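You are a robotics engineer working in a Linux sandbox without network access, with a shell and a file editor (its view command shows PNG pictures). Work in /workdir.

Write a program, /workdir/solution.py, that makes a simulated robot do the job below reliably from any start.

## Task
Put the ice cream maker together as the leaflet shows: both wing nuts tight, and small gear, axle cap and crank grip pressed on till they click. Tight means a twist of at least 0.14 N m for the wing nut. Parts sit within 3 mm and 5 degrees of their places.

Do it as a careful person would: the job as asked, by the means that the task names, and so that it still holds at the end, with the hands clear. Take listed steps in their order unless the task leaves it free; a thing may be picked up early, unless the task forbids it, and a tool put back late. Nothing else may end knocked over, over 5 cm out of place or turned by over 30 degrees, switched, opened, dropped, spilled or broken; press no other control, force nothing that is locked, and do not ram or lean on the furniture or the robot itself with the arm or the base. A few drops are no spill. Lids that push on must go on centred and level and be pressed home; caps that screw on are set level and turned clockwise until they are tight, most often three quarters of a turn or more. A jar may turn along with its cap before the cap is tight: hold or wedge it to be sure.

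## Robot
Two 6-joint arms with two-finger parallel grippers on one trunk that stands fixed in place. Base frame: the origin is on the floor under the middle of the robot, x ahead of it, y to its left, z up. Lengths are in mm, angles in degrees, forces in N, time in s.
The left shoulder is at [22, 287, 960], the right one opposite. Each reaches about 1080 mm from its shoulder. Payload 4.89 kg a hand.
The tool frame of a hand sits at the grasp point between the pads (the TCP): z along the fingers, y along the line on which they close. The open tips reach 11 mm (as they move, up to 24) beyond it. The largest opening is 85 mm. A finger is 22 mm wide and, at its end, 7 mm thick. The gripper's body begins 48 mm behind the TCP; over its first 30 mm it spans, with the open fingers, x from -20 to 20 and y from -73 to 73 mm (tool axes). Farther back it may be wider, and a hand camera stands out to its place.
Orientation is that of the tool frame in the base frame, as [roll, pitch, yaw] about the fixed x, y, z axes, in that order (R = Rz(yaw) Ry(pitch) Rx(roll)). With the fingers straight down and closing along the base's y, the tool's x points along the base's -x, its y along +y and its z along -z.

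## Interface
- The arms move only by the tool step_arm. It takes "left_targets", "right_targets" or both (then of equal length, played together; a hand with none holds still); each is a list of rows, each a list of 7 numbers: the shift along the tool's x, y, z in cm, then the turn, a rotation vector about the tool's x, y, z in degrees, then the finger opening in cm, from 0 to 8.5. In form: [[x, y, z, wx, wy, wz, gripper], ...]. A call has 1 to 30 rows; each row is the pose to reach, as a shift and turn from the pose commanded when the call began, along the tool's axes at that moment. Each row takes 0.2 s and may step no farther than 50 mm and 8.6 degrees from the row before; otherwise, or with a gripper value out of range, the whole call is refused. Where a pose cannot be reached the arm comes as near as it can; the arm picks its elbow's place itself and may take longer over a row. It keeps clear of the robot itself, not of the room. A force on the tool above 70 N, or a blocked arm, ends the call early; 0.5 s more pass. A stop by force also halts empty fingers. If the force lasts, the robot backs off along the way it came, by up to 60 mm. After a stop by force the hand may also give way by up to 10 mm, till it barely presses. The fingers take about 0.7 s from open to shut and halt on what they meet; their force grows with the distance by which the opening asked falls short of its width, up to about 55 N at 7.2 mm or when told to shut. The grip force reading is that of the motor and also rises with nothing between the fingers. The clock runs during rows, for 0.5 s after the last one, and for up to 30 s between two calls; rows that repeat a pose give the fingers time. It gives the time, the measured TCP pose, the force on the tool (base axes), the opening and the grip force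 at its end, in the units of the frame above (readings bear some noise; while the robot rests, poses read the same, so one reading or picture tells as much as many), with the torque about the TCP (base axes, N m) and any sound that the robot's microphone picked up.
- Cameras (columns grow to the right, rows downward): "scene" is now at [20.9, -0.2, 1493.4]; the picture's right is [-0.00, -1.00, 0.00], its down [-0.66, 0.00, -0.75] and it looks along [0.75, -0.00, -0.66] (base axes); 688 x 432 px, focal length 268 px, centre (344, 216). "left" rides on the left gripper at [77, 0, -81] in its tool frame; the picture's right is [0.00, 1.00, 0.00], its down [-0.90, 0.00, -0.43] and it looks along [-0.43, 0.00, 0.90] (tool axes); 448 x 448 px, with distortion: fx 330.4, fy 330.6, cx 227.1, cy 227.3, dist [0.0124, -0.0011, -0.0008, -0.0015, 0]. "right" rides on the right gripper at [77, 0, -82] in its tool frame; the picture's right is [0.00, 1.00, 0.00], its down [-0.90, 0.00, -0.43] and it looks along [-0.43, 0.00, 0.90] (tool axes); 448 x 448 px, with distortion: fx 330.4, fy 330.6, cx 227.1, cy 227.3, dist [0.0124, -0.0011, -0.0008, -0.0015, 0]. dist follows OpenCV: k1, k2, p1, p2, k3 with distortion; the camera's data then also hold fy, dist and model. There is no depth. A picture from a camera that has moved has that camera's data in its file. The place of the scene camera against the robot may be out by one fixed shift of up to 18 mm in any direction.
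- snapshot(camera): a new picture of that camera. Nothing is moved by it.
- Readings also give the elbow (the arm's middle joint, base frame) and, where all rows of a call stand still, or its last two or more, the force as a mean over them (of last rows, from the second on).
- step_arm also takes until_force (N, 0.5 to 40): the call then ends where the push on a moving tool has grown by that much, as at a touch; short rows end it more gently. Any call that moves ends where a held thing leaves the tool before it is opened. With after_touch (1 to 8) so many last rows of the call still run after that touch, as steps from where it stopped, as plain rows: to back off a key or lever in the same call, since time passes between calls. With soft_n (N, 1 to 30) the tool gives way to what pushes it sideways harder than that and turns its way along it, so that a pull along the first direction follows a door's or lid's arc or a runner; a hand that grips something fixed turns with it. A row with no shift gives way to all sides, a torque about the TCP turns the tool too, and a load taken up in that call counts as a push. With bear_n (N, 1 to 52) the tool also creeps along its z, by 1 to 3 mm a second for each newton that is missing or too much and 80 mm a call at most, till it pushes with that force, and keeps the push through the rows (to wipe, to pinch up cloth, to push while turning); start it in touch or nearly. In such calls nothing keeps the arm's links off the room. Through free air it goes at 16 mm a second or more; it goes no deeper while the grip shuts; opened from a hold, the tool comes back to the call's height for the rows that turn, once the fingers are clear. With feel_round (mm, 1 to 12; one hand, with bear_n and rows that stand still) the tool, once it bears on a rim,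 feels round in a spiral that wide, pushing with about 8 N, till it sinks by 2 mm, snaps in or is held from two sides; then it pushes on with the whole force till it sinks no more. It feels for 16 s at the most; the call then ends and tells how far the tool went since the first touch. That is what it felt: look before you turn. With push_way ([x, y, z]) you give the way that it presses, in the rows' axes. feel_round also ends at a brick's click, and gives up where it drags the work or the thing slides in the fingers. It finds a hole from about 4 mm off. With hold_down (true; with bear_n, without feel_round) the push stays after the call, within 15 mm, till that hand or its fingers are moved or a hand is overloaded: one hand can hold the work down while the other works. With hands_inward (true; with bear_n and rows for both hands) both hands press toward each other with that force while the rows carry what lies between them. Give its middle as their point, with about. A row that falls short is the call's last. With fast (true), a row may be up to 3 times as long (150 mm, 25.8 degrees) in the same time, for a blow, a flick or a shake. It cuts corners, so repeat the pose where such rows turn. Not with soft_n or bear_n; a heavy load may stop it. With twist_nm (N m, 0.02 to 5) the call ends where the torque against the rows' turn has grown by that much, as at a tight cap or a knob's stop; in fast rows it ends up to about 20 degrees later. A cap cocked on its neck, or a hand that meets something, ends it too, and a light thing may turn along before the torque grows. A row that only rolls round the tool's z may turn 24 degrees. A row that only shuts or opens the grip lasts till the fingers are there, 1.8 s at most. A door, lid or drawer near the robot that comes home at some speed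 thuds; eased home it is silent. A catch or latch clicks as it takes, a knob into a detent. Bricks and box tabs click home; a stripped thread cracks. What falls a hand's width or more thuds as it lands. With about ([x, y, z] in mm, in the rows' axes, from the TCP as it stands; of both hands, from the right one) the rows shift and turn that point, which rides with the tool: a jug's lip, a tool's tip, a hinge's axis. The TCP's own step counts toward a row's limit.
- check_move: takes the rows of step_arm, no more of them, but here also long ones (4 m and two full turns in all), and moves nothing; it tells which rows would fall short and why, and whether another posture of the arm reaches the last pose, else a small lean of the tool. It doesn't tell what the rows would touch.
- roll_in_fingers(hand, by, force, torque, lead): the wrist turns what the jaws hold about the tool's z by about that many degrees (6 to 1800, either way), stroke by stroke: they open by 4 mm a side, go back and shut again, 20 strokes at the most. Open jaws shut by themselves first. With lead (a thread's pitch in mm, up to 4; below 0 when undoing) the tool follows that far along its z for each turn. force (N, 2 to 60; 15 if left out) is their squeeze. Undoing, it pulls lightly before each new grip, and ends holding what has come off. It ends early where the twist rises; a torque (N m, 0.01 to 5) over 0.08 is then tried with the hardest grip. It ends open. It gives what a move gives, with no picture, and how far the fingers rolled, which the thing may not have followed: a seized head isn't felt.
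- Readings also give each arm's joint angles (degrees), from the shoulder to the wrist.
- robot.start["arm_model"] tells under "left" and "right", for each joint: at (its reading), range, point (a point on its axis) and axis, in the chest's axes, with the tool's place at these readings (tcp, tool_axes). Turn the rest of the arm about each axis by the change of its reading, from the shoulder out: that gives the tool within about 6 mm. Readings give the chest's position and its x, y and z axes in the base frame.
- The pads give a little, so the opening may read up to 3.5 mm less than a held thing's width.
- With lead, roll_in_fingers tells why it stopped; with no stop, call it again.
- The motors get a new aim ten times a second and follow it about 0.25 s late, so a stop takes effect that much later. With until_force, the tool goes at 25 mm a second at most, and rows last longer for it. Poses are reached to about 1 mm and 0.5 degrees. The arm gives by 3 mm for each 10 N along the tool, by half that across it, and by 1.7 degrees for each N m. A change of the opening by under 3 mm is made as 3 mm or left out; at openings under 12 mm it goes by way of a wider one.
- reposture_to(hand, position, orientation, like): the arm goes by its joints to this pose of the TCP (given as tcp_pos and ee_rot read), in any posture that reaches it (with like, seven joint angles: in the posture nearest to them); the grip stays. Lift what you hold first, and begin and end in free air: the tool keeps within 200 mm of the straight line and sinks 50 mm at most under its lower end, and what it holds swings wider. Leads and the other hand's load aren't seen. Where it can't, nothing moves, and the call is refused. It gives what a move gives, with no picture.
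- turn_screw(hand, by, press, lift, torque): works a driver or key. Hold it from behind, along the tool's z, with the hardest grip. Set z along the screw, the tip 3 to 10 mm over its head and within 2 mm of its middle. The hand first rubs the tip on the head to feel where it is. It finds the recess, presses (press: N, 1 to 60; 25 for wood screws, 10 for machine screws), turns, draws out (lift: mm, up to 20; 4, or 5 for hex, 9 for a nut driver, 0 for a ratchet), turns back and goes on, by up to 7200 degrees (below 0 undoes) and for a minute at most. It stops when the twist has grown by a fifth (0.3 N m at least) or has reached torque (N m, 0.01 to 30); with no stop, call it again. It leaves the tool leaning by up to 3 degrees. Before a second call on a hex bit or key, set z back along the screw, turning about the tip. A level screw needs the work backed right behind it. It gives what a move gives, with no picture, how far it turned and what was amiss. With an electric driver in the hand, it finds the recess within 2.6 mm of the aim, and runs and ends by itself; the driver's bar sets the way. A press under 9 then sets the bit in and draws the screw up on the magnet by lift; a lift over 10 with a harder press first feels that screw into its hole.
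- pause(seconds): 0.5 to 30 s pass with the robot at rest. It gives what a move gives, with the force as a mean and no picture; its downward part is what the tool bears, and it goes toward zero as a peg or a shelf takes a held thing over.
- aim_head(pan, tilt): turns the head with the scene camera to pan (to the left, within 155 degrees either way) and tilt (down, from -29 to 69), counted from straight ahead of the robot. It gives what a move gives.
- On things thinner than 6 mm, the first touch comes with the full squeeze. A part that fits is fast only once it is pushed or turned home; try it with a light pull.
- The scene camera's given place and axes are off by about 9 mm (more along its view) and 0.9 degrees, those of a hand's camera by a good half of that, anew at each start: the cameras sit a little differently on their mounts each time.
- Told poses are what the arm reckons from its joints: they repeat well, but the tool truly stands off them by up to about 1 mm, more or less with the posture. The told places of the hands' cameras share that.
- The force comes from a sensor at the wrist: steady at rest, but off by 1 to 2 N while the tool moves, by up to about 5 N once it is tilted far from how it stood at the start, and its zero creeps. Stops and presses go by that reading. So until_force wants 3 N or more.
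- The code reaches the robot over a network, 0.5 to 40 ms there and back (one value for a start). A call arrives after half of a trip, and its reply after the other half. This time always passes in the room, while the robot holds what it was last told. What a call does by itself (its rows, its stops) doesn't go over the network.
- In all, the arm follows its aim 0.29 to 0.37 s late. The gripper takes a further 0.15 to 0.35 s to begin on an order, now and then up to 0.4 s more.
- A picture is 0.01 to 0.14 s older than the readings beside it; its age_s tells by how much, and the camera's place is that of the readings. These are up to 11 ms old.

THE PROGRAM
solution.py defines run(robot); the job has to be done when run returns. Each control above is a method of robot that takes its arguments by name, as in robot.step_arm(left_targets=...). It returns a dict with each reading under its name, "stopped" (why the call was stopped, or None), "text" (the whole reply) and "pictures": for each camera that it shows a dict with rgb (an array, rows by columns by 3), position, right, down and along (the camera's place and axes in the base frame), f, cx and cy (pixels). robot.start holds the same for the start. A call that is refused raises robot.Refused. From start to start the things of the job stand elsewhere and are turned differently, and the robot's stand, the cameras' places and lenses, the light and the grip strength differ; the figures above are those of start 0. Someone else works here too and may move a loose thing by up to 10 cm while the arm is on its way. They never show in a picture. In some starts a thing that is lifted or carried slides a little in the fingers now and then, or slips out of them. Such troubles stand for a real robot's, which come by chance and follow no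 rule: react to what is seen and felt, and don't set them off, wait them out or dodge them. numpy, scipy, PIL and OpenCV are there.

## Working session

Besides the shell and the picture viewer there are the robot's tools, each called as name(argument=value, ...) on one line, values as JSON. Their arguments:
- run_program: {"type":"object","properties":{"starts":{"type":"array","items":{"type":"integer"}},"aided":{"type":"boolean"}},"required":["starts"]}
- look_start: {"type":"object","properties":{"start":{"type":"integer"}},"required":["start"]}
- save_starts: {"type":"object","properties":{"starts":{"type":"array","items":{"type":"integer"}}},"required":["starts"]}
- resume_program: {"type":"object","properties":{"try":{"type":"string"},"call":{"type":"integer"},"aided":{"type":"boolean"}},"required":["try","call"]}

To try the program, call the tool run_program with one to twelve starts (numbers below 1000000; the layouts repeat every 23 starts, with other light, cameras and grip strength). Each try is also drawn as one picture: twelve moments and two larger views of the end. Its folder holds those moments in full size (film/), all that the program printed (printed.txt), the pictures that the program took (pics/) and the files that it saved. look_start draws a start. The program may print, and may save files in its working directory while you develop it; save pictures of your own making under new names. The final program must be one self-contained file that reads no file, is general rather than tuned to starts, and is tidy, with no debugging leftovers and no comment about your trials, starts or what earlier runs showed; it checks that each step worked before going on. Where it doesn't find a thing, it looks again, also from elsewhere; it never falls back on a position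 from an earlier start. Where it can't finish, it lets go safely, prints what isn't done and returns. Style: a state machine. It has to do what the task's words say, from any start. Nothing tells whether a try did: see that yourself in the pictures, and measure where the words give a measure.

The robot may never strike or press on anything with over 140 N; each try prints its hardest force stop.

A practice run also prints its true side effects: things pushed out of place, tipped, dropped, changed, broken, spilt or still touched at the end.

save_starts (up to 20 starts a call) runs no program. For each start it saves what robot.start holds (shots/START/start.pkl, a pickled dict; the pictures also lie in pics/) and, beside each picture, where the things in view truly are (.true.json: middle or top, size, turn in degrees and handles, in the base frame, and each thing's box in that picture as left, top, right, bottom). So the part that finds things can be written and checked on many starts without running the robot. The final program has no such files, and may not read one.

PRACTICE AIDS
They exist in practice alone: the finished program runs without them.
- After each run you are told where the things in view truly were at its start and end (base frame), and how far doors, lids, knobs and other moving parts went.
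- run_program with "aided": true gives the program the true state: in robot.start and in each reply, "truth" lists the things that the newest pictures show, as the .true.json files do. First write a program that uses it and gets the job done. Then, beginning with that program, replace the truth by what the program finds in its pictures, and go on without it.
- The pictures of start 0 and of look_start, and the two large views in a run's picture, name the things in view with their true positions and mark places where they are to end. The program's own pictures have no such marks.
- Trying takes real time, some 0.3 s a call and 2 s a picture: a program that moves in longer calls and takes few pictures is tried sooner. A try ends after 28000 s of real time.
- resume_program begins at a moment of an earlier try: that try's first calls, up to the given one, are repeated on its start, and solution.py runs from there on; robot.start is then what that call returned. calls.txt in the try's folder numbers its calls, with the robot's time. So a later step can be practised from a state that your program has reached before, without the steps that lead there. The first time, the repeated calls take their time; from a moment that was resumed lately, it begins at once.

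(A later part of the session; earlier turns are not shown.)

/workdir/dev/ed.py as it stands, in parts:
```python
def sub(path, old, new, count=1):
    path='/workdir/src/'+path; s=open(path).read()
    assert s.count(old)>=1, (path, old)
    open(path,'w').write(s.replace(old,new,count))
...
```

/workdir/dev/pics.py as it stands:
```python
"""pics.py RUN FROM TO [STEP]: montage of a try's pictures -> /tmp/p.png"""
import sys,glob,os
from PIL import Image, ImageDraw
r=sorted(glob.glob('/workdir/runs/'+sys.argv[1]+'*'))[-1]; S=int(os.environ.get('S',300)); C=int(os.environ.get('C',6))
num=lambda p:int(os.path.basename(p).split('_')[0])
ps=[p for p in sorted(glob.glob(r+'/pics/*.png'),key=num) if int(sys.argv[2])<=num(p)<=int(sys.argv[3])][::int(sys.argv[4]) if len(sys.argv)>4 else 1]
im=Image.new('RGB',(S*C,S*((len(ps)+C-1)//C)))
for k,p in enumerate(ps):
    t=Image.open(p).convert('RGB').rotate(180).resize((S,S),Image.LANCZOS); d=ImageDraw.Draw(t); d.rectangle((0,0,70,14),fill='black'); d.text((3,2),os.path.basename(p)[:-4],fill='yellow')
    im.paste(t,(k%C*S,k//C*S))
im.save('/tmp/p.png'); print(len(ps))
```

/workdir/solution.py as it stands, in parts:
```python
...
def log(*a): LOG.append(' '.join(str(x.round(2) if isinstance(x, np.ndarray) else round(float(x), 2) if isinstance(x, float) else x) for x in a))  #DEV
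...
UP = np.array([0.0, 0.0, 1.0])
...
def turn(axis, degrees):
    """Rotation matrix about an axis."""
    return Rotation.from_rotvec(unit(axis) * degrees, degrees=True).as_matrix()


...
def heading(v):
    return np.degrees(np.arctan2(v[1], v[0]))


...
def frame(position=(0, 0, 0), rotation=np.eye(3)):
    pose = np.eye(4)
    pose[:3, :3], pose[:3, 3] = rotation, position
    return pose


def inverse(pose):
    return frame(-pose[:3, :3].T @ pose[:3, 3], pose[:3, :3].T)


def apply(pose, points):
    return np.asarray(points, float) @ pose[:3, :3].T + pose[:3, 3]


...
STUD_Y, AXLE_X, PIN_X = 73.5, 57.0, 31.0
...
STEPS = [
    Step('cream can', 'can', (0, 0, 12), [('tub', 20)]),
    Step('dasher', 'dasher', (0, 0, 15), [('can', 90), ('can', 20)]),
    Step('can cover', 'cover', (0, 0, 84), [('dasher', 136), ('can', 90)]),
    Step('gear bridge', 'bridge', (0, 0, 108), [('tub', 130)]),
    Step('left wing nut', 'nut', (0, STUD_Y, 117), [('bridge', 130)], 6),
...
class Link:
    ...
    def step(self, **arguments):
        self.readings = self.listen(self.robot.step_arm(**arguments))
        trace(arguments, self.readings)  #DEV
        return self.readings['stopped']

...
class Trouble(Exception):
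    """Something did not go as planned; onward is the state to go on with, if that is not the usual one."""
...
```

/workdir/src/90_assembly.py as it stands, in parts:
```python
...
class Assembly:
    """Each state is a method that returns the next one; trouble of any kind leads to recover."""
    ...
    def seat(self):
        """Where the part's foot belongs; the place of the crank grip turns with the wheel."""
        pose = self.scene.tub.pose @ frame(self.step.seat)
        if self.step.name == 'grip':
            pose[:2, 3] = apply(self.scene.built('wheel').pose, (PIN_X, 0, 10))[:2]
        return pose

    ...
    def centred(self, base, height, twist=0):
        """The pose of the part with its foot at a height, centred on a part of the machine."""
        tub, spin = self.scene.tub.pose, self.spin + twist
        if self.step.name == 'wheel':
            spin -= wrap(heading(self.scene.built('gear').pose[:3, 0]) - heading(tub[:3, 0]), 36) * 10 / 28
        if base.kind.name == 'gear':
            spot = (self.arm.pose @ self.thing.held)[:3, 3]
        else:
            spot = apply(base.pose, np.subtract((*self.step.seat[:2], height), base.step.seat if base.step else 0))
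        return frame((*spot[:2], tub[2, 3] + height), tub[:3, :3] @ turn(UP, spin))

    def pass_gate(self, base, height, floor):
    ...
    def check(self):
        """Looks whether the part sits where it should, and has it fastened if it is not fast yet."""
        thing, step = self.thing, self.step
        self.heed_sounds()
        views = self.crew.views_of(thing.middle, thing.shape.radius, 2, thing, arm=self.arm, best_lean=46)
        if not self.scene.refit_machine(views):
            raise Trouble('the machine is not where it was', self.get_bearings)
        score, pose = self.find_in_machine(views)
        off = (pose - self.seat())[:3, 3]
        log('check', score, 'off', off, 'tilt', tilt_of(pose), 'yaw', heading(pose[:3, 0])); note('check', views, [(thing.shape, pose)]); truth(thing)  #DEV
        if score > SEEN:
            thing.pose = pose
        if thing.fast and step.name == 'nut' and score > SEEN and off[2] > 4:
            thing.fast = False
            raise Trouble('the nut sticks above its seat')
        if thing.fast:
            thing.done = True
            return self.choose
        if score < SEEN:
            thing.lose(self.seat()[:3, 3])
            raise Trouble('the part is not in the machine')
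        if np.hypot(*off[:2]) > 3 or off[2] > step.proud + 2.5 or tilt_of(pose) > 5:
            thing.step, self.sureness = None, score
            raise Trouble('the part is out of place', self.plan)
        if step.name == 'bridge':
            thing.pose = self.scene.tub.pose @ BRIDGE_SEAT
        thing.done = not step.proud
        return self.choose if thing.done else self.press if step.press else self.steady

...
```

```bash
cd /workdir && awk '/== look gear bridge/{on=1} on' runs/059_start327/log.txt | cut -c1-260; for r in 029_start180 038_start275; do echo; echo $r; awk '/== look gear bridge/{on=1} /== look left wing/{on=0} on' runs/$r/log.txt | grep -v '^    \. ' | grep -E "^(held|peck|  push|seated|check|machine|!!|    truth|plan)" | cut -c1-220 | head -32; done
```

```text
== look gear bridge call 95 time 202.7
    . 96 [207.4] l n17  p[519.7, 499.6, 1029.8] F[0.0, -1.0, -0.4] T[0.12, -0.02, -0.01] w85.2  
    . 97 [210.4] r n11  p[793.6, -297.9, 972.6] F[0.4, -0.8, -0.3] T[0.12, 0.05, 0.02] w85.2  
    . 99 [213.8] r n13  p[808.5, -192.2, 973.2] F[1.2, -0.7, -1.0] T[0.07, 0.17, 0.01] w85.2  
look 1.17 [ 884.4 -255.4  768.9] tilt 4.9 yaw -176.6 #28
    truth gear bridge [864.0, -255.0, 787.0] yaw 94.0 tilt 5 z [759.0, 815.0]; ice cream maker tub [840.0, -50.0, 824.0] yaw -90.0 tilt 0 z [759.0, 889.0]
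== plan gear bridge call 100 time 213.8
plan [ 863.9 -255.4  789.5] tilt 4.9 yaw -176.6 roll 3 1.08 right w 9.4 lean 20.84 to None
== pick gear bridge call 100 time 213.8
    . 101 [220.5] r n18  p[841.1, -232.0, 868.7] F[0.2, 0.4, 0.2] T[-0.03, 0.04, 0.06] w19.9  
ready 0.59 of 0.65 [ 0.3 -0.7 -0.2] tilt 0.7 yaw 0.1 #29
    truth gear bridge [864.0, -255.0, 787.0] yaw 94.0 tilt 5 z [759.0, 815.0]; ice cream maker tub [840.0, -50.0, 824.0] yaw -90.0 tilt 0 z [759.0, 889.0]
    . 103 [221.8] r n2  p[843.2, -233.6, 870.7] F[-0.4, 0.1, -0.6] T[-0.04, -0.02, 0.05] w19.9  
    . 104 [225.1] r n13 {'until_force': 4.5} p[832.4, -252.0, 815.0] F[0.1, 0.0, -0.2] T[0.01, 0.04, 0.04] w19.9  
    . 105 [226.8] r n2  p[832.5, -251.9, 815.2] F[-0.2, 0.2, 0.6] T[0.0, -0.06, 0.06] w10.1  
    . 106 [228.3] r n4 {'until_force': 15} p[831.9, -252.1, 828.4] F[0.0, -0.2, -2.3] T[0.0, 0.1, 0.02] w10.1  
== line_up gear bridge call 106 time 228.3
    . 107 [229.6] r n2  p[831.7, -252.6, 868.3] F[0.1, 0.0, -2.2] T[-0.02, 0.11, 0.02] w10.1  
    . 108 [233.8] r n18  p[885.1, -115.8, 968.7] F[0.3, -0.4, -2.6] T[0.13, 0.01, 0.01] w10.1  
    . 109 [237.6] r n15  p[895.4, -53.9, 940.7] F[0.8, -0.1, -1.8] T[0.02, 0.05, 0.03] w10.1  
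    track [[0.58, 0.64, 0.27, 0.21], [0.0, 0.17, 0.3, 0.3]]
held 0.58 moved [-0.37 -0.45  0.31] [-0.1  -0.46 -0.55] [840. -52. 898.] tilt 0.8 yaw 1.0 #30
    truth gear bridge [861.0, -51.0, 914.0] yaw -89.0 tilt 0 z [894.0, 934.0]; ice cream maker tub [840.0, -50.0, 824.0] yaw -90.0 tilt 0 z [759.0, 889.0]
machine 0.42 [839.6 -50.8 759.4] tilt 0.0 yaw 0.3 #31
== insert gear bridge call 110 time 237.6
    . 111 [239.0] r n2  p[895.6, -54.0, 941.0] F[0.5, -0.2, -1.7] T[0.05, 0.0, 0.02] w10.1  
    . 112 [241.4] r n16 {'until_force': 4} p[894.7, -54.1, 926.4] F[1.9, -0.5, -1.6] T[0.06, 0.16, 0.05] w10.1 in row 9 (right hand): the force on the tool changed by as much as was asked; the commanded pose now l 
peck 0 off [-0.11 -0.39] foot 124.06 gate 130
    . 113 [242.9] r n4 {'until_force': 10} p[894.5, -54.3, 923.2] F[2.8, -0.3, -2.0] T[0.09, 0.01, -0.05] w10.1  
  push [-0.21 -0.53] foot 120.74
    . 114 [245.3] r n12 {'until_force': 6} p[894.7, -54.3, 912.9] F[1.2, 0.0, 0.5] T[-0.03, 0.08, 0.0] w10.1 in row 9 (right hand): the force on the tool changed by as much as was asked; the commanded pose now l 
seated 110.56 of 108
    . 115 [246.6] r n2  p[893.7, -54.1, 912.8] F[1.6, -0.6, -0.4] T[0.1, 0.21, 0.06] w20.9  
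    . 116 [248.5] r n6  p[886.0, -69.6, 970.5] F[0.5, -0.2, -1.2] T[0.08, 0.06, 0.0] w20.9  
== check gear bridge call 116 time 248.5
    . 117 [252.3] r n15  p[762.2, 17.8, 1051.6] F[1.1, -0.5, -0.8] T[0.05, 0.15, -0.01] w85.2  
    . 119 [255.4] r n11  p[751.2, -102.5, 1051.3] F[1.4, -0.3, -1.0] T[0.06, 0.16, 0.02] w85.2  
machine 0.52 [840.9 -50.2 759.4] tilt 0.0 yaw -0.1 #32
check 0.62 off [-0.82 -0.09  0.76] tilt 0.17 yaw 0.08 #33
    truth gear bridge [861.0, -50.0, 886.0] yaw -90.0 tilt 0 z [867.0, 906.0]; ice cream maker tub [840.0, -50.0, 824.0] yaw -90.0 tilt 0 z [759.0, 889.0]
== choose gear bridge call 120 time 255.4
== withdraw gear bridge call 120 time 255.4
    . 121 [259.2] r n13  p[519.3, -500.5, 1029.4] F[0.7, -0.2, -0.4] T[0.02, 0.1, 0.01] w85.2  
== report gear bridge call 121 time 259.2

029_start180
    truth gear bridge [867.0, -204.0, 786.0] yaw -110.0 tilt 0 z [767.0, 806.0]; ice cream maker tub [840.0, 0.0, 824.0] yaw -90.0 tilt 0 z [759.0, 889.0]
plan [ 866.4 -203.8  788.8] tilt 0.6 yaw -19.4 roll -0 1.27 right w 9.4 lean 24.21 to None
    truth gear bridge [867.0, -204.0, 786.0] yaw -110.0 tilt 0 z [767.0, 806.0]; ice cream maker tub [840.0, 0.0, 824.0] yaw -90.0 tilt 0 z [759.0, 889.0]
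held 0.57 slip [ 0.53 -0.27 -0.  ] moved [-0.13  0.57 -0.14] [ 0.47  0.26 -0.35] [839.3   0.4 897.2] tilt 0.4 yaw 0.6 #33
    truth gear bridge [861.0, 2.0, 914.0] yaw -90.0 tilt 0 z [895.0, 934.0]; ice cream maker tub [840.0, 0.0, 824.0] yaw -90.0 tilt 0 z [759.0, 889.0]
machine 0.42 [838.5  -0.7 759.5] tilt 0.0 yaw -0.7 #34
peck 0 off [0.42 0.05] foot 126.05 gate 130
  push [0.81 0.44] foot 124.69
seated 119.72 of 108
machine 0.35 [839.9  -0.3 759.5] tilt 0.0 yaw -1.0 #35
check 0.6 off [-2.64 -0.03 12.71] tilt 8.08 yaw -2.04 #36
    truth gear bridge [859.0, 2.0, 898.0] yaw -92.0 tilt 8 z [866.0, 930.0]; ice cream maker tub [840.0, 0.0, 824.0] yaw -90.0 tilt 0 z [759.0, 889.0]
!! TROUBLE Trouble('the part is out of place') 
plan [858.9   1.7 899.5] tilt 8.1 yaw -2.0 roll -0 1.31 right w 9.4 lean 24.27 to None
    truth gear bridge [859.0, 2.0, 898.0] yaw -92.0 tilt 8 z [866.0, 930.0]; ice cream maker tub [840.0, 0.0, 824.0] yaw -90.0 tilt 0 z [759.0, 889.0]
held 0.56 slip [ 0.39 -0.49 -0.  ] moved [-0.36  0.51 -0.06] [0.66 0.42 0.06] [839.7  -0.6 896.5] tilt 0.2 yaw -0.5 #38
    truth gear bridge [862.0, 0.0, 915.0] yaw -91.0 tilt 0 z [895.0, 935.0]; ice cream maker tub [840.0, 0.0, 824.0] yaw -90.0 tilt 0 z [759.0, 889.0]
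machine 0.47 [838.9  -0.6 759.5] tilt 0.0 yaw -0.3 #39
peck 0 off [-0.04 -0.7 ] foot 109.27 gate 130
seated 109.27 of 108
machine 0.53 [840.   -0.5 759.6] tilt 0.0 yaw -0.4 #40
check 0.58 off [-0.77  0.19  0.66] tilt 0.28 yaw -0.58 #41
    truth gear bridge [861.0, 0.0, 886.0] yaw -90.0 tilt 0 z [867.0, 906.0]; ice cream maker tub [840.0, -1.0, 824.0] yaw -90.0 tilt 0 z [759.0, 889.0]

038_start275
    truth gear bridge [802.0, -219.0, 785.0] yaw 54.0 tilt 5 z [759.0, 812.0]; ice cream maker tub [840.0, 100.0, 824.0] yaw -90.0 tilt 0 z [759.0, 889.0]
plan [ 803.  -218.2  785.9] tilt 4.9 yaw 144.3 roll 4 1.49 right w 9.4 lean 36.41 to None
    truth gear bridge [802.0, -219.0, 785.0] yaw 54.0 tilt 5 z [759.0, 812.0]; ice cream maker tub [840.0, 100.0, 824.0] yaw -90.0 tilt 0 z [759.0, 889.0]
held 0.49 slip [-0.62 -0.07  0.  ] moved [-0.59  0.07  0.2 ] [ 0.15 -0.25  0.31] [840.4 100.8 899. ] tilt 0.7 yaw -0.3 #51
    truth gear bridge [862.0, 100.0, 917.0] yaw -90.0 tilt 0 z [897.0, 937.0]; ice cream maker tub [840.0, 100.0, 824.0] yaw -90.0 tilt 0 z [759.0, 889.0]
machine 0.5 [840.3 101.2 758.9] tilt 0.0 yaw -0.1 #52
peck 0 off [0.09 1.18] foot 131.19 gate 130
  push [0.46 0.69] foot 127.01
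peck 1 off [-0.08 -0.03] foot 126.73 gate 130
  push [-0.43  0.48] foot 125.51
held 0.25 slip [-0.42 -0.24  0.  ] moved [-0.4   0.24  0.13] [-0.46 -0.09  0.32] [839.7 101.8 887.1] tilt 0.4 yaw 0.7 #53
    truth gear bridge [862.0, 102.0, 909.0] yaw -89.0 tilt 6 z [884.0, 933.0]; ice cream maker tub [840.0, 100.0, 824.0] yaw -90.0 tilt 0 z [759.0, 889.0]
machine 0.54 [840.  101.1 759. ] tilt 0.0 yaw -0.3 #54
peck 2 off [-0.3  -0.17] foot 123.9 gate 130
seated 121.89 of 108
machine 0.3 [840.9 101.2 759. ] tilt 0.0 yaw 0.1 #55
check 0.54 off [-2.66 -0.27 12.89] tilt 8.01 yaw -1.38 #56
    truth gear bridge [859.0, 102.0, 898.0] yaw -92.0 tilt 8 z [866.0, 930.0]; ice cream maker tub [840.0, 100.0, 824.0] yaw -90.0 tilt 0 z [759.0, 889.0]
!! TROUBLE Trouble('the part is out of place') 
plan [859.7 103.1 899.3] tilt 8.0 yaw -1.4 roll 0 1.17 left w 9.4 lean 32.0 to None
    truth gear bridge [859.0, 102.0, 898.0] yaw -92.0 tilt 8 z [866.0, 930.0]; ice cream maker tub [840.0, 100.0, 824.0] yaw -90.0 tilt 0 z [759.0, 889.0]
held 0.49 slip [ 0.06 -0.29  0.  ] moved [ 0.29 -0.06 -0.02] [ 0.31 -0.34  0.25] [842.7 101.2 895.8] tilt 0.6 yaw 0.2 #58
    truth gear bridge [864.0, 101.0, 914.0] yaw -90.0 tilt 0 z [894.0, 934.0]; ice cream maker tub [840.0, 100.0, 824.0] yaw -90.0 tilt 0 z [759.0, 889.0]
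machine 0.47 [840.5  99.9 759. ] tilt 0.0 yaw -0.4 #59
peck 0 off [-0.27  0.31] foot 109.41 gate 130
seated 109.41 of 108
machine 0.57 [840.1 100.1 758.9] tilt 0.0 yaw -0.2 #60
check 0.56 off [-0.01  0.05 -0.07] tilt 0.1 yaw -0.27 #61
    truth gear bridge [861.0, 100.0, 886.0] yaw -90.0 tilt 0 z [867.0, 906.0]; ice cream maker tub [840.0, 100.0, 824.0] yaw -90.0 tilt 0 z [759.0, 889.0]
```

```bash
cd /workdir && cat dev/ed.py; sed -n '/^class Thing/,/^class Scene/p' src/40_finding.py; sed -n 1,80p src/10_geometry.py
```

```text
def sub(path, old, new, count=1):
    path='/workdir/src/'+path; s=open(path).read()
    assert s.count(old)>=1, (path, old)
    open(path,'w').write(s.replace(old,new,count))
def between(path, a, b, new):
    path='/workdir/src/'+path; s=open(path).read(); i=s.index(a); j=s.index(b,i) if b else len(s)
    open(path,'w').write(s[:i]+new+s[j:])
class Thing:
    """A part: its pose if known, its pose in the tool's frame while held, and its step once built in.

    It is fast once it has clicked or borne its twist, and done once it has been looked at after that.
    """

    def __init__(self, kind):
        self.kind, self.shape, self.skin = kind, kind.shape, kind.shape.skin()
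        self.pose, self.held, self.last_seen, self.failed_grasps = None, None, None, []
        self.step, self.fast, self.done, self.fallen = None, False, False, False

    def lose(self, spot):
        """Notes that the part has got away at a spot; from now on it may lie anyhow and on anything."""
        self.kind = self.kind._replace(rests=[*self.kind.rests, *self.kind.tumbles], tumbles=[])
        self.pose, self.held, self.step, self.fallen = None, None, None, True
        self.last_seen = spot if self.last_seen is None else self.last_seen

    @property
    def middle(self):
        return apply(self.pose, self.shape.middle)


class Scene:
# ---------------------------------------------------------------- geometry

UP = np.array([0.0, 0.0, 1.0])


def unit(v):
    v = np.asarray(v, float)
    return v / np.maximum(np.linalg.norm(v, axis=-1, keepdims=True), 1e-12)


def dot(a, b):
    return np.sum(a * b, axis=-1)


def turn(axis, degrees):
    """Rotation matrix about an axis."""
    return Rotation.from_rotvec(unit(axis) * degrees, degrees=True).as_matrix()


def rotvec(matrix):
    return Rotation.from_matrix(matrix).as_rotvec(degrees=True)


def angle_between(a, b):
    return np.degrees(np.arccos(np.clip(unit(a) @ unit(b), -1, 1)))


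def swing(a, b):
    """The shortest rotation that takes direction a to direction b."""
    axis = np.cross(a, b)
    if np.linalg.norm(axis) < 1e-9:
        axis = np.cross(a, (0.3, 0.5, 0.8))
    return turn(axis, angle_between(a, b))


def heading(v):
    return np.degrees(np.arctan2(v[1], v[0]))


def wrap(degrees, period=360.0):
    return (degrees + period / 2) % period - period / 2


def frame(position=(0, 0, 0), rotation=np.eye(3)):
    pose = np.eye(4)
    pose[:3, :3], pose[:3, 3] = rotation, position
    return pose


def inverse(pose):
    return frame(-pose[:3, :3].T @ pose[:3, 3], pose[:3, :3].T)


def apply(pose, points):
    return np.asarray(points, float) @ pose[:3, :3].T + pose[:3, 3]


def shifted(pose, shift):
    return frame(pose[:3, 3] + shift, pose[:3, :3])


def turned(pose, rotation, about):
    return frame(about + rotation @ (pose[:3, 3] - about), rotation @ pose[:3, :3])


def upright(pose):
    return frame(pose[:3, 3], turn(UP, heading(pose[:3, 0])))


def tilt_of(pose):
    return angle_between(pose[:3, 2], UP)


def circle(radius, count=24):
    a = np.arange(count) * 2 * np.pi / count
    return radius * np.c_[np.cos(a), np.sin(a)]


def loft(rings, closed=False):
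    """Vertices and triangles of the skin over rings of equally many points."""
```

```bash
cd /workdir && python3 - <<'EOF'
exec(open('dev/ed.py').read())
sub('40_finding.py','''        self.step, self.fast, self.done, self.fallen = None, False, False, False
''','''        self.step, self.fast, self.done, self.fallen, self.allowance = None, False, False, False, frame()
''')
sub('40_finding.py','''    @property
    def middle(self):
        return apply(self.pose, self.shape.middle)
''','''    def allow_for(self, miss):
        """Has the part aimed a little against the way in which it has narrowly missed its seat."""
        aside, twist = miss[:3, 3] * (1, 1, 0), heading(miss[:3, 0])
        if np.linalg.norm(aside) < 8 and abs(twist) < 6:
            self.allowance = self.allowance @ frame(-aside / 6, turn(UP, -twist / 6))

    @property
    def middle(self):
        return apply(self.pose, self.shape.middle)
''')
sub('90_assembly.py','''        return frame((*spot[:2], tub[2, 3] + height), tub[:3, :3] @ turn(UP, spin))
''','''        return frame((*spot[:2], tub[2, 3] + height), tub[:3, :3] @ turn(UP, spin)) @ self.thing.allowance
''')
sub('90_assembly.py','''            thing.step, self.sureness = None, score
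            raise Trouble('the part is out of place', self.plan)
''','''            thing.step, self.sureness = None, score
            if step.name == 'bridge':
                thing.allow_for(inverse(self.seat()) @ pose)
            raise Trouble('the part is out of place', self.plan)
''')
EOF
cat > dev/x6.py <<'EOF'
MOST_SETBACKS = 6
STEPS[:] = STEPS[3:4]
_pick, _n = Assembly.pick, [0]
def pick(self):
    if not _n[0]:
        _n[0] = 1
        k = np.random.default_rng(int(abs(self.scene.board[:2, 3]).sum() * 1000)).integers(6)
        end, dx = [(-1, -2.2), (-1, 2.8), (1, -2.2), (1, 2.8), (-1, 2.8), (1, 2.8)][k]
        self.thing.allowance = frame((dx / 2, 0, 0), turn(UP, np.degrees(-end * dx / 147)))
        log('INJECT', 'left' if end > 0 else 'right', dx)
    log('ALLOWANCE', (apply(self.thing.allowance, [(0, STUD_Y, 0), (0, -STUD_Y, 0)]) - [(0, STUD_Y, 0), (0, -STUD_Y, 0)])[:, :2].ravel())
    return _pick(self)
Assembly.pick = pick
EOF
python3 dev/exp.py dev/x6.py && python3 -c "import ast;ast.parse(open('solution.py').read())"
```

```text
(no output)
```

run_program(starts=[324,325,326,327,329,330,331,333], aided=true)

```text
start 324: the program ran to its end; ended at 206 s after 106 calls; force stops 0; side effects: none; picture: runs/060_start324/film.png
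truly, at the start (base frame, mm): cream can middle [920.0, 70.0, 798.0], turned -90.0 degrees; dasher middle [775.0, 70.0, 820.0], turned -90.0 degrees; can cover middle [920.0, 190.0, 770.0], turned -90.0 degrees; gear bridge middle [931.0, -354.0, 786.0], turned 103.0 degrees; flanged bush middle [897.0, 278.0, 767.0], turned -171.0 degrees; wheel spacer middle [800.0, 315.0, 763.0], turned 24.0 degrees; crank wheel middle [765.0, -280.0, 774.0], turned -90.0 degrees; wing nut middle [730.0, 109.0, 766.0], turned -151.0 degrees; wing nut middle [664.0, 291.0, 756.0], turned 34.0 degrees; small gear middle [812.0, -361.0, 764.0], turned -62.0 degrees; axle cap middle [730.0, -385.0, 767.0], turned -90.0 degrees; crank grip middle [760.0, -455.0, 777.0], turned -90.0 degrees; ice cream maker work board middle [840.0, -100.0, 774.0], turned -90.0 degrees
truly, at the end (base frame, mm): cream can middle [920.0, 70.0, 798.0], turned -90.0 degrees; dasher middle [775.0, 70.0, 820.0], turned -90.0 degrees; can cover middle [920.0, 190.0, 770.0], turned -90.0 degrees; gear bridge middle [917.0, -97.0, 886.0], turned -85.0 degrees; flanged bush middle [897.0, 278.0, 767.0], turned -171.0 degrees; wheel spacer middle [800.0, 315.0, 763.0], turned 24.0 degrees; crank wheel middle [765.0, -280.0, 774.0], turned -90.0 degrees; wing nut middle [732.0, 111.0, 766.0], turned -151.0 degrees; wing nut middle [664.0, 291.0, 756.0], turned 34.0 degrees; small gear middle [812.0, -361.0, 764.0], turned -62.0 degrees; axle cap middle [730.0, -385.0, 767.0], turned -90.0 degrees; crank grip middle [760.0, -455.0, 777.0], turned -90.0 degrees
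Setback (gear bridge): the part is out of place
The ice cream maker is put together.

start 325: the program ran to its end; ended at 691 s after 273 calls; force stops 0; side effects: none; picture: runs/060_start325/film.png
truly, at the start (base frame, mm): cream can middle [920.0, 120.0, 798.0], turned -90.0 degrees; dasher middle [775.0, 120.0, 820.0], turned -90.0 degrees; can cover middle [920.0, 240.0, 770.0], turned -90.0 degrees; gear bridge middle [947.0, -342.0, 782.0], turned -152.0 degrees; flanged bush middle [812.0, 394.0, 761.0], turned 2.0 degrees; wheel spacer middle [897.0, 345.0, 763.0], turned 112.0 degrees; crank wheel middle [751.0, -245.0, 774.0], turned 61.0 degrees; wing nut middle [739.0, 96.0, 766.0], turned -25.0 degrees; wing nut middle [680.0, 163.0, 759.0], turned 117.0 degrees; small gear middle [888.0, -433.0, 764.0], turned -129.0 degrees; axle cap middle [730.0, -335.0, 767.0], turned -90.0 degrees; crank grip middle [764.0, -394.0, 770.0], turned -54.0 degrees; ice cream maker work board middle [840.0, -50.0, 774.0], turned -90.0 degrees; ice cream maker tub middle [890.0, -50.0, 824.0], turned -90.0 degrees
truly, at the end (base frame, mm): cream can middle [920.0, 120.0, 798.0], turned -90.0 degrees; dasher middle [775.0, 120.0, 820.0], turned -90.0 degrees; can cover middle [920.0, 240.0, 770.0], turned -90.0 degrees; gear bridge middle [916.0, -50.0, 895.0], turned -90.0 degrees; flanged bush middle [812.0, 394.0, 761.0], turned 2.0 degrees; wheel spacer middle [897.0, 345.0, 763.0], turned 112.0 degrees; crank wheel middle [751.0, -245.0, 774.0], turned 61.0 degrees; wing nut middle [741.0, 95.0, 766.0], turned -25.0 degrees; wing nut middle [680.0, 163.0, 759.0], turned 117.0 degrees; small gear middle [888.0, -433.0, 764.0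], turned -129.0 degrees; axle cap middle [730.0, -335.0, 767.0], turned -90.0 degrees; crank grip middle [768.0, -391.0, 770.0], turned 24.0 degrees
truly, parts that move: salad spinner crank turns from 0 (shut) to 360 (open) degrees: 0 at the start, 0 to 0 on the way, 0 at the end; kitchen scale tare button slides from 0 (shut) to 2 (open) mm: -0 at the start, -0 to -0 on the way, -0 at the end
Setback (gear bridge): the part is not in the machine
Setback (gear bridge): something is missing
Setback (gear bridge): the part is not where it was
Setback (gear bridge): something is missing
Setback (gear bridge): something is missing
Setback (gear bridge): something is missing
Not done: gear bridge.

start 326: the program ran to its end; ended at 149 s after 72 calls; force stops 0; side effects: none; picture: runs/060_start326/film.png
truly, at the start (base frame, mm): cream can middle [837.0, 172.0, 798.0], turned 26.0 degrees; dasher middle [725.0, 170.0, 820.0], turned -90.0 degrees; can cover middle [870.0, 290.0, 770.0], turned -90.0 degrees; gear bridge middle [861.0, -230.0, 786.0], turned -90.0 degrees; flanged bush middle [791.0, 411.0, 767.0], turned 78.0 degrees; wheel spacer middle [882.0, 378.0, 763.0], turned 116.0 degrees; crank wheel middle [715.0, -180.0, 774.0], turned -90.0 degrees; wing nut middle [728.0, 88.0, 766.0], turned -145.0 degrees; wing nut middle [644.0, 173.0, 768.0], turned -49.0 degrees; small gear middle [833.0, -382.0, 764.0], turned -162.0 degrees; axle cap middle [680.0, -285.0, 767.0], turned -90.0 degrees; crank grip middle [700.0, -329.0, 770.0], turned 176.0 degrees; ice cream maker work board middle [790.0, 0.0, 774.0], turned -90.0 degrees; ice cream maker tub middle [840.0, 0.0, 824.0], turned -90.0 degrees
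truly, at the end (base frame, mm): cream can middle [837.0, 172.0, 798.0], turned 26.0 degrees; dasher middle [725.0, 170.0, 820.0], turned -90.0 degrees; can cover middle [870.0, 290.0, 770.0], turned -90.0 degrees; gear bridge middle [861.0, 0.0, 886.0], turned -90.0 degrees; flanged bush middle [791.0, 411.0, 767.0], turned 78.0 degrees; wheel spacer middle [882.0, 378.0, 763.0], turned 116.0 degrees; crank wheel middle [715.0, -180.0, 774.0], turned -90.0 degrees; wing nut middle [644.0, 173.0, 768.0], turned -49.0 degrees; small gear middle [833.0, -382.0, 764.0], turned -162.0 degrees; axle cap middle [680.0, -285.0, 767.0], turned -90.0 degrees; crank grip middle [700.0, -324.0, 770.0], turned 98.0 degrees
Setback (gear bridge): the part is out of place
The ice cream maker is put together.

start 327: the program ran to its end; ended at 200 s after 76 calls; force stops 0; side effects: none; picture: runs/060_start327/film.png
truly, at the start (base frame, mm): cream can middle [832.0, 148.0, 798.0], turned -19.0 degrees; dasher middle [725.0, 120.0, 820.0], turned -90.0 degrees; can cover middle [877.0, 336.0, 770.0], turned -125.0 degrees; gear bridge middle [863.0, -255.0, 787.0], turned 94.0 degrees; flanged bush middle [752.0, 207.0, 767.0], turned -7.0 degrees; wheel spacer middle [783.0, 328.0, 763.0], turned -114.0 degrees; crank wheel middle [715.0, -230.0, 774.0], turned -90.0 degrees; wing nut middle [734.0, 32.0, 766.0], turned -137.0 degrees; wing nut middle [628.0, 213.0, 761.0], turned 8.0 degrees; small gear middle [873.0, -385.0, 764.0], turned -138.0 degrees; axle cap middle [665.0, -328.0, 767.0], turned -73.0 degrees; crank grip middle [690.0, -407.0, 770.0], turned 89.0 degrees; ice cream maker work board middle [790.0, -50.0, 774.0], turned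 -90.0 degrees; ice cream maker tub middle [840.0, -50.0, 824.0], turned -90.0 degrees
truly, at the end (base frame, mm): cream can middle [832.0, 148.0, 798.0], turned -19.0 degrees; dasher middle [725.0, 120.0, 820.0], turned -90.0 degrees; can cover middle [877.0, 336.0, 770.0], turned -125.0 degrees; gear bridge middle [862.0, -51.0, 886.0], turned -90.0 degrees; flanged bush middle [752.0, 207.0, 767.0], turned -7.0 degrees; wheel spacer middle [783.0, 328.0, 763.0], turned -114.0 degrees; crank wheel middle [715.0, -230.0, 774.0], turned -90.0 degrees; wing nut middle [628.0, 213.0, 761.0], turned 8.0 degrees; small gear middle [873.0, -385.0, 764.0], turned -138.0 degrees; axle cap middle [665.0, -328.0, 767.0], turned -73.0 degrees; crank grip middle [690.0, -407.0, 770.0], turned 89.0 degrees
Setback (gear bridge): the part is not in the hand
The ice cream maker is put together.

start 329: the program ran to its end; ended at 116 s after 52 calls; force stops 0; side effects: none; picture: runs/060_start329/film.png
truly, at the start (base frame, mm): cream can middle [899.0, 158.0, 798.0], turned -24.0 degrees; dasher middle [725.0, 170.0, 820.0], turned -90.0 degrees; can cover middle [892.0, 381.0, 770.0], turned -101.0 degrees; gear bridge middle [852.0, -286.0, 786.0], turned 56.0 degrees; flanged bush middle [805.0, 441.0, 758.0], turned -104.0 degrees; wheel spacer middle [711.0, 389.0, 763.0], turned 123.0 degrees; crank wheel middle [680.0, -126.0, 774.0], turned -17.0 degrees; wing nut middle [954.0, 276.0, 757.0], turned 122.0 degrees; wing nut middle [628.0, 244.0, 761.0], turned -173.0 degrees; small gear middle [745.0, -290.0, 764.0], turned -90.0 degrees; axle cap middle [680.0, -285.0, 767.0], turned -90.0 degrees; crank grip middle [730.0,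 -368.0, 770.0], turned -32.0 degrees; ice cream maker work board middle [790.0, 0.0, 774.0], turned -90.0 degrees; ice cream maker tub middle [840.0, 0.0, 824.0], turned -90.0 degrees
truly, at the end (base frame, mm): cream can middle [899.0, 158.0, 798.0], turned -24.0 degrees; dasher middle [725.0, 170.0, 820.0], turned -90.0 degrees; can cover middle [892.0, 381.0, 770.0], turned -101.0 degrees; gear bridge middle [862.0, 0.0, 886.0], turned -90.0 degrees; flanged bush middle [805.0, 441.0, 758.0], turned -104.0 degrees; wheel spacer middle [711.0, 389.0, 763.0], turned 123.0 degrees; crank wheel middle [680.0, -126.0, 774.0], turned -17.0 degrees; wing nut middle [954.0, 276.0, 757.0], turned 122.0 degrees; wing nut middle [628.0, 244.0, 761.0], turned -173.0 degrees; small gear middle [745.0, -290.0, 764.0], turned -90.0 degrees; axle cap middle [680.0, -285.0, 767.0], turned -90.0 degrees; crank grip middle [733.0, -364.0, 770.0], turned 46.0 degrees
truly, parts that move: kitchen scale tare button slides from 0 (shut) to 2 (open) mm: -0 at the start, -0 to -0 on the way, -0 at the end
The ice cream maker is put together.

start 330: the program ran to its end; ended at 137 s after 63 calls; force stops 0; side effects: none; picture: runs/060_start330/film.png
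truly, at the start (base frame, mm): cream can middle [964.0, 231.0, 798.0], turned 69.0 degrees; dasher middle [775.0, 220.0, 820.0], turned -90.0 degrees; can cover middle [827.0, 473.0, 769.0], turned 179.0 degrees; gear bridge middle [952.0, -245.0, 781.0], turned -163.0 degrees; flanged bush middle [887.0, 338.0, 767.0], turned -13.0 degrees; wheel spacer middle [931.0, 379.0, 763.0], turned 44.0 degrees; crank wheel middle [738.0, -1.0, 774.0], turned 121.0 degrees; wing nut middle [826.0, 204.0, 766.0], turned -111.0 degrees; wing nut middle [681.0, 417.0, 758.0], turned -80.0 degrees; small gear middle [887.0, -332.0, 764.0], turned 109.0 degrees; axle cap middle [714.0, -216.0, 767.0], turned -14.0 degrees; crank grip middle [771.0, -268.0, 770.0], turned -46.0 degrees
truly, at the end (base frame, mm): cream can middle [964.0, 231.0, 798.0], turned 69.0 degrees; dasher middle [775.0, 220.0, 820.0], turned -90.0 degrees; can cover middle [827.0, 473.0, 769.0], turned 179.0 degrees; gear bridge middle [911.0, 49.0, 886.0], turned -90.0 degrees; flanged bush middle [887.0, 338.0, 767.0], turned -13.0 degrees; wheel spacer middle [931.0, 379.0, 763.0], turned 44.0 degrees; crank wheel middle [738.0, -1.0, 774.0], turned 121.0 degrees; wing nut middle [827.0, 206.0, 766.0], turned -111.0 degrees; wing nut middle [681.0, 417.0, 758.0], turned -80.0 degrees; small gear middle [887.0, -332.0, 764.0], turned 109.0 degrees; axle cap middle [714.0, -216.0, 767.0], turned -14.0 degrees; crank grip middle [775.0, -265.0, 770.0], turned 32.0 degrees
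truly, parts that move: salad spinner crank turns from 0 (shut) to 360 (open) degrees: 0 at the start, 0 to 0 on the way, 0 at the end
The ice cream maker is put together.

start 331: the program ran to its end; ended at 269 s after 149 calls; force stops 0; side effects: none; picture: runs/060_start331/film.png
truly, at the start (base frame, mm): cream can middle [812.0, 108.0, 798.0], turned -102.0 degrees; dasher middle [725.0, 120.0, 820.0], turned -90.0 degrees; can cover middle [891.0, 293.0, 770.0], turned 45.0 degrees; gear bridge middle [880.0, -256.0, 787.0], turned -145.0 degrees; flanged bush middle [770.0, 268.0, 767.0], turned 149.0 degrees; wheel spacer middle [721.0, 397.0, 754.0], turned 13.0 degrees; crank wheel middle [686.0, -204.0, 774.0], turned -99.0 degrees; wing nut middle [920.0, 157.0, 766.0], turned -173.0 degrees; wing nut middle [674.0, 335.0, 766.0], turned -63.0 degrees; small gear middle [777.0, -402.0, 764.0], turned 116.0 degrees; axle cap middle [680.0, -335.0, 767.0], turned -90.0 degrees; crank grip middle [728.0, -325.0, 770.0], turned 30.0 degrees
truly, at the end (base frame, mm): cream can middle [812.0, 108.0, 798.0], turned -102.0 degrees; dasher middle [725.0, 120.0, 820.0], turned -90.0 degrees; can cover middle [891.0, 293.0, 770.0], turned 45.0 degrees; gear bridge middle [863.0, -53.0, 886.0], turned -92.0 degrees; flanged bush middle [770.0, 268.0, 767.0], turned 149.0 degrees; wheel spacer middle [721.0, 397.0, 754.0], turned 13.0 degrees; crank wheel middle [686.0, -204.0, 774.0], turned -99.0 degrees; wing nut middle [922.0, 157.0, 766.0], turned -173.0 degrees; wing nut middle [674.0, 333.0, 766.0], turned -63.0 degrees; small gear middle [777.0, -402.0, 764.0], turned 116.0 degrees; axle cap middle [680.0, -335.0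, 767.0], turned -90.0 degrees; crank grip middle [730.0, -329.0, 770.0], turned -47.0 degrees
Setback (gear bridge): the part finds no way in
The ice cream maker is put together.

start 333: the program ran to its end; ended at 116 s after 51 calls; force stops 0; side effects: none; picture: runs/060_start333/film.png
truly, at the start (base frame, mm): cream can middle [920.0, 220.0, 798.0], turned -90.0 degrees; dasher middle [775.0, 220.0, 820.0], turned -90.0 degrees; can cover middle [912.0, 444.0, 770.0], turned -161.0 degrees; gear bridge middle [911.0, -180.0, 786.0], turned -90.0 degrees; flanged bush middle [924.0, 335.0, 767.0], turned -174.0 degrees; wheel spacer middle [819.0, 374.0, 763.0], turned -173.0 degrees; crank wheel middle [785.0, -120.0, 774.0], turned 78.0 degrees; wing nut middle [809.0, 235.0, 766.0], turned 36.0 degrees; wing nut middle [745.0, 450.0, 766.0], turned -4.0 degrees; small gear middle [821.0, -265.0, 764.0], turned -123.0 degrees; axle cap middle [721.0, -272.0, 767.0], turned -90.0 degrees; crank grip middle [768.0, -294.0, 770.0], turned 148.0 degrees; ice cream maker work board middle [840.0, 50.0, 774.0], turned -90.0 degrees; ice cream maker tub middle [890.0, 50.0, 824.0], turned -90.0 degrees
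truly, at the end (base frame, mm): cream can middle [920.0, 220.0, 798.0], turned -90.0 degrees; dasher middle [775.0, 220.0, 820.0], turned -90.0 degrees; can cover middle [912.0, 444.0, 770.0], turned -161.0 degrees; gear bridge middle [911.0, 50.0, 886.0], turned -90.0 degrees; flanged bush middle [924.0, 335.0, 767.0], turned -174.0 degrees; wheel spacer middle [819.0, 374.0, 763.0], turned -173.0 degrees; crank wheel middle [785.0, -120.0, 774.0], turned 78.0 degrees; wing nut middle [811.0, 236.0, 766.0], turned 36.0 degrees; wing nut middle [748.0, 450.0, 766.0], turned -4.0 degrees; small gear middle [821.0, -265.0, 764.0], turned -123.0 degrees; axle cap middle [721.0, -272.0, 767.0], turned -90.0 degrees; crank grip middle [771.0, -289.0, 770.0], turned 70.0 degrees
The ice cream maker is put together.
```

```bash
cd /workdir; for s in 324 325 326 327 329 330 331 333; do echo; echo "#### $s"; awk '/INJECT/{on=1} on' runs/060_start$s/log.txt | grep -E "^(INJECT|ALLOW|peck|  push|seated|check|!!|look|plan)" | cut -c1-130 | awk '/^peck/{n++; last=$0; next} /^  push/{next} {if(n){print "   " n " pecks; last: " last; n=0}; print}' | head -18; done
```

```text
#### 324
INJECT left -2.2
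ALLOWANCE [-2.2  -0.01 -0.    0.01]
   11 pecks; last: peck 10 off [-0.58 -0.39] foot 122.97 gate 130
seated 121.72 of 108
check 0.56 off [-3.04  0.4  11.38] tilt 7.04 yaw 6.7 #9
!! TROUBLE Trouble('the part is out of place') 
plan [913.7 -98.3 898. ] tilt 7.0 yaw 6.7 roll 1 1.52 right w 9.4 lean 29.73 to None
ALLOWANCE [-0.95 -0.09 -0.24 -0.09]
   1 pecks; last: peck 0 off [ 0.14 -0.22] foot 108.11 gate 130
seated 108.11 of 108
check 0.64 off [ 0.08  0.13 -0.01] tilt 0.05 yaw 4.52 #14

#### 325
INJECT right 2.8
ALLOWANCE [ 0.   -0.01  2.8   0.01]
   2 pecks; last: peck 1 off [-0.45  0.14] foot 122.59 gate 130
seated 105.06 of 108
check 0.2 off [ 0.73 -0.08 12.45] tilt 1.46 yaw 1.14 #6
!! TROUBLE Trouble('the part is not in the machine') 
!! TROUBLE Trouble('something is missing') 
look 0.04 [1145.8  229.5  749.5] tilt 0.0 yaw -137.2 #23
!! TROUBLE Trouble('the part is not where it was') 
!! TROUBLE Trouble('something is missing') 
!! TROUBLE Trouble('something is missing') 
!! TROUBLE Trouble('something is missing') 

#### 326
INJECT right -2.2
ALLOWANCE [-0.   -0.01 -2.2   0.01]
   1 pecks; last: peck 0 off [0.02 0.46] foot 123.63 gate 130
seated 119.08 of 108
check 0.57 off [-2.93  0.21 12.19] tilt 7.49 yaw -2.08 #5
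!! TROUBLE Trouble('the part is out of place') 
plan [859.    1.9 898.8] tilt 7.5 yaw -2.1 roll 1 1.32 right w 9.4 lean 25.13 to None
ALLOWANCE [ 0.12 -0.04 -1.34 -0.04]
   1 pecks; last: peck 0 off [-0.1   0.64] foot 127.54 gate 130
seated 108.87 of 108
check 0.57 off [-0.35  0.41  0.27] tilt 0.07 yaw -0.42 #10

#### 327
INJECT left 2.8
ALLOWANCE [ 2.8  -0.01  0.    0.01]
!! TROUBLE Trouble('the part is not in the hand') 
look 1.13 [ 903.2 -280.8  769.3] tilt 0.1 yaw -179.5 #6
plan [ 881.7 -281.   788.8] tilt 0.1 yaw -179.5 roll 0 1.03 right w 9.4 lean 16.0 to None
ALLOWANCE [ 2.8  -0.01  0.    0.01]
   2 pecks; last: peck 1 off [-0.04 -0.17] foot 110.14 gate 130
seated 110.04 of 108
check 0.65 off [-0.31 -0.3   0.81] tilt 0.17 yaw -0.11 #11

#### 329
INJECT right 2.8
ALLOWANCE [ 0.   -0.01  2.8   0.01]
   1 pecks; last: peck 0 off [-0.2  -0.06] foot 108.95 gate 130
seated 108.95 of 108
check 0.65 off [ 0.06 -0.22  0.48] tilt 0.3 yaw 0.11 #5

#### 330
INJECT left -2.2
ALLOWANCE [-2.2  -0.01 -0.    0.01]
   3 pecks; last: peck 2 off [-0.04 -0.04] foot 109.06 gate 130
seated 109.06 of 108
check 0.64 off [-0.38 -0.01  0.14] tilt 0.16 yaw 0.31 #7

#### 331
INJECT right -2.2
ALLOWANCE [-0.   -0.01 -2.2   0.01]
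   13 pecks; last: peck 12 off [ 1.05 -0.59] foot 128.96 gate 130
!! TROUBLE Trouble('the part finds no way in') 
look 1.05 [718.5 -97.7 759.2] tilt 0.0 yaw -154.1 #8
plan [ 699.1 -107.1  778.7] tilt 0.0 yaw -154.1 roll -0 1.04 right w 9.4 lean 24.01 to None
ALLOWANCE [-0.   -0.01 -2.2   0.01]
   11 pecks; last: peck 10 off [ 1.05 -0.04] foot 108.88 gate 130
seated 108.88 of 108
check 0.67 off [-0.11 -0.27  0.23] tilt 0.34 yaw -1.6 #17

#### 333
INJECT right -2.2
ALLOWANCE [-0.   -0.01 -2.2   0.01]
   1 pecks; last: peck 0 off [0.29 0.39] foot 107.36 gate 130
seated 107.36 of 108
check 0.6 off [-0.12  0.18 -0.33] tilt 0.15 yaw -0.06 #5
```

```bash
cd /workdir && awk '/INJECT/{on=1} on' runs/060_start325/log.txt | cut -c1-230 | sed -n 1,48p; ls runs/060_start325/pics | grep png | sed -n 18,30p | tr '\n' ' '; sed -n '/^def track/,/^def [a-z_]*(/p' src/40_finding.py src/30_vision.py; sed -n '/^def leanings/,/^def [a-z_]*(/p' src/*.py; sed -n '/    def grounds/,/    def [a-z_]*(/p' src/40_finding.py
```

```text
INJECT right 2.8
ALLOWANCE [ 0.   -0.01  2.8   0.01]
    . 35 [82.7] r n18  p[940.9, -319.9, 881.7] F[0.9, 1.1, -0.1] T[-0.15, 0.09, -0.05] w20.7  
    . 36 [85.0] r n8  p[956.4, -347.8, 857.8] F[-0.5, 1.6, -0.1] T[-0.23, -0.08, 0.03] w20.7  
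ready 0.41 of 0.5 [ 0.3 -0.5  0.2] tilt 0.4 yaw -0.3 #1
    truth gear bridge [947.0, -342.0, 782.0] yaw -152.0 tilt 6 z [753.0, 811.0]; ice cream maker tub [890.0, -50.0, 824.0] yaw -90.0 tilt 0 z [759.0, 889.0]
    . 38 [88.5] r n14 {'until_force': 4.5} p[962.2, -369.4, 801.6] F[0.1, 0.3, -0.7] T[-0.08, -0.01, 0.03] w20.7  
    . 39 [89.9] r n2  p[962.2, -369.4, 801.7] F[-0.3, 0.5, -0.4] T[-0.08, -0.03, 0.03] w10.0  
    . 40 [91.3] r n4 {'until_force': 15} p[962.2, -369.2, 815.4] F[0.5, 0.5, -1.4] T[-0.15, -0.01, -0.02] w10.0  
== line_up gear bridge call 40 time 91.3
    . 41 [92.3] r n1  p[962.7, -369.3, 835.2] F[-0.7, 0.7, -1.7] T[-0.17, -0.15, 0.03] w10.0  
    . 42 [95.9] r n15  p[941.5, -49.7, 938.6] F[0.6, 1.5, -2.9] T[-0.21, -0.06, -0.08] w10.0  
    track [[0.37, 0.37, 0.24, 0.2], [0.0, 0.17, 0.3, 0.3]]
held 0.37 moved [ 0.   -0.06  0.  ] [-0.57 -0.75 -0.24] [890.5 -50.5 897.6] tilt 1.0 yaw 0.4 #2
    truth gear bridge [912.0, -50.0, 917.0] yaw -90.0 tilt 0 z [897.0, 937.0]; ice cream maker tub [890.0, -50.0, 824.0] yaw -90.0 tilt 0 z [759.0, 889.0]
machine 0.47 [891.2 -50.8 758.7] tilt 0.0 yaw 0.6 #3
== insert gear bridge call 43 time 95.9
    . 44 [97.2] r n2  p[942.8, -49.4, 939.4] F[0.3, 0.8, -2.4] T[-0.11, -0.07, -0.05] w10.0  
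    . 45 [99.0] r n16 {'until_force': 4} p[943.1, -49.2, 930.2] F[1.4, 1.8, -2.0] T[-0.25, 0.08, -0.09] w10.0 in row 6 (right hand): the force on the tool changed by as much as was asked; the commanded pose now l 
peck 0 off [-0.05  0.25] foot 129.98 gate 130
    . 46 [101.2] r n8 {'until_force': 10} p[943.6, -49.9, 923.2] F[1.8, 1.5, 2.3] T[-0.33, 0.15, -0.09] w10.0  
  push [ 0.45 -0.48] foot 122.98
    . 47 [102.2] r n2  p[942.8, -48.9, 932.7] F[1.2, 1.8, -2.0] T[-0.25, 0.06, -0.1] w10.0  
    . 48 [104.1] r n13 {'until_force': 4} p[942.6, -48.7, 922.9] F[1.7, 1.8, -1.2] T[-0.25, 0.19, -0.09] w10.0 in row 7 (right hand): the force on the tool changed by as much as was asked; the commanded pose now l 
peck 1 off [-0.45  0.14] foot 122.59 gate 130
    . 49 [105.3] r n3 {'until_force': 10} p[942.7, -48.7, 922.6] F[2.4, 2.2, 1.2] T[-0.37, 0.25, -0.09] w10.0  
  push [-0.42 -0.01] foot 122.38
    . 50 [108.5] r n13 {'until_force': 6} p[943.1, -49.8, 905.1] F[1.4, 2.7, -0.2] T[-0.11, 0.13, -0.19] w10.0 in row 13 (right hand): the force on the tool changed by as much as was asked; the commanded pose now  
seated 105.06 of 108
    . 51 [109.9] r n2  p[943.1, -49.7, 905.1] F[1.3, 2.8, -0.4] T[-0.38, 0.15, -0.14] w21.2  
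    . 52 [111.6] r n5  p[917.9, -52.1, 959.3] F[1.1, 2.3, -1.2] T[-0.29, 0.07, -0.13] w21.2  
== check gear bridge call 52 time 111.6
    . 53 [116.2] r n19  p[860.1, -156.7, 1050.2] F[1.5, 0.9, -0.6] T[-0.09, 0.21, 0.02] w84.8  
    . 55 [119.1] r n11  p[793.3, -55.9, 1049.7] F[0.9, 1.9, -0.2] T[-0.27, 0.11, -0.09] w84.8  
machine 0.28 [890.2 -50.2 758.7] tilt 0.0 yaw -0.2 #4
machine 0.28 [890.2 -50.2 758.7] tilt 0.0 yaw -0.2 #5
check 0.2 off [ 0.73 -0.08 12.45] tilt 1.46 yaw 1.14 #6
    truth gear bridge [916.0, -50.0, 895.0] yaw -90.0 tilt 19 z [860.0, 929.0]; ice cream maker tub [890.0, -50.0, 824.0] yaw -90.0 tilt 0 z [759.0, 889.0]
!! TROUBLE Trouble('the part is not in the machine') 
== recover gear bridge call 56 time 119.1
== choose gear bridge call 56 time 119.1
== seek gear bridge call 56 time 119.1
    . 57 [122.4] r n7  p[842.7, -71.1, 979.4] F[0.7, 0.6, -0.2] T[-0.09, 0.1, 0.0] w84.8  
    . 59 [126.9] r n19  p[894.6, -53.1, 985.7] F[0.4, 0.8, -0.7] T[-0.14, 0.03, -0.03] w84.8  
    . 61 [130.0] r n12  p[876.1, -187.4, 940.2] F[1.0, 0.7, 0.2] T[-0.11, 0.16, 0.02] w84.8  
  offer bridge 0.16 0.07 [ 858. -130.  773.] [ 836.4 -111.7  777. ] tilt 160.0 yaw 3.6 #7
  offer bridge 0.17 0.08 [856.  98. 773.] [864.5  92.2 759.8] tilt 3.4 yaw -91.2 #8
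  offer bridge 0.65 0.3 [896. -48. 785.] [901.1 -62.1 845. ] tilt 58.0 yaw -2.8 #9
039_right.png 041_right.png 045_right.png 053_right.png 067_right.png 069_right.png 072_right.png 074_right.png 077_right.png 081_left.png 083_left.png 086_left.png 088_left.png def track(shape, pose, views, play, shifts, turned_poses=(), doubts=(0.06, 0.06), **how):
    """Refits a pose, and gives its agreement; one that is shifted or turned far must be better by doubts."""
    slid = [(slide(shape, start, views, shifts), start) for start in (pose, *turned_poses)]
    fits = [(fit(shape, pose, views, play, count=240, **how), 0)]
    for scores, start in sorted(slid, key=lambda pair: -pair[0].max())[:3]:
        far = fit(shape, shifted(start, shifts[np.argmax(scores)]), views, np.multiply(play, 3), count=240, **how)
        fits.append((far, doubts[start is not pose]))
    rated = [(agreement(shape, one, views), doubt, one) for one, doubt in fits]
    log('    track', np.array([r[:2] for r in rated]).T.round(2).tolist()) if doubts[0] > 0.1 else 0  #DEV
    return best_rated(rated)


def best_rated(rated):
def leanings(seat):
    """The poses in which the dasher leans in the can, the top of its blade on the wall."""
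    return [seat @ frame(rotation=turn(UP, yaw)) @ frame((17 - 61 * tipped[0, 2], 0, 0), tipped)
            for yaw in range(0, 360, 10) for tilt in range(6, 38, 4) for tipped in [turn((0, 1, 0), tilt)]]


def find_slab(shape, views, pose, most_turn):
    def grounds(self, thing):
        """What a loose part may be lying on."""
        return [self.ground, self.relief(thing)] if thing.fallen else [self.ground]

    def matches(self, thing, views, centre, reach):
```

```bash
cd /workdir && S=448 C=4 python3 dev/pics.py 060_start325 40 70
```

```text
5
```

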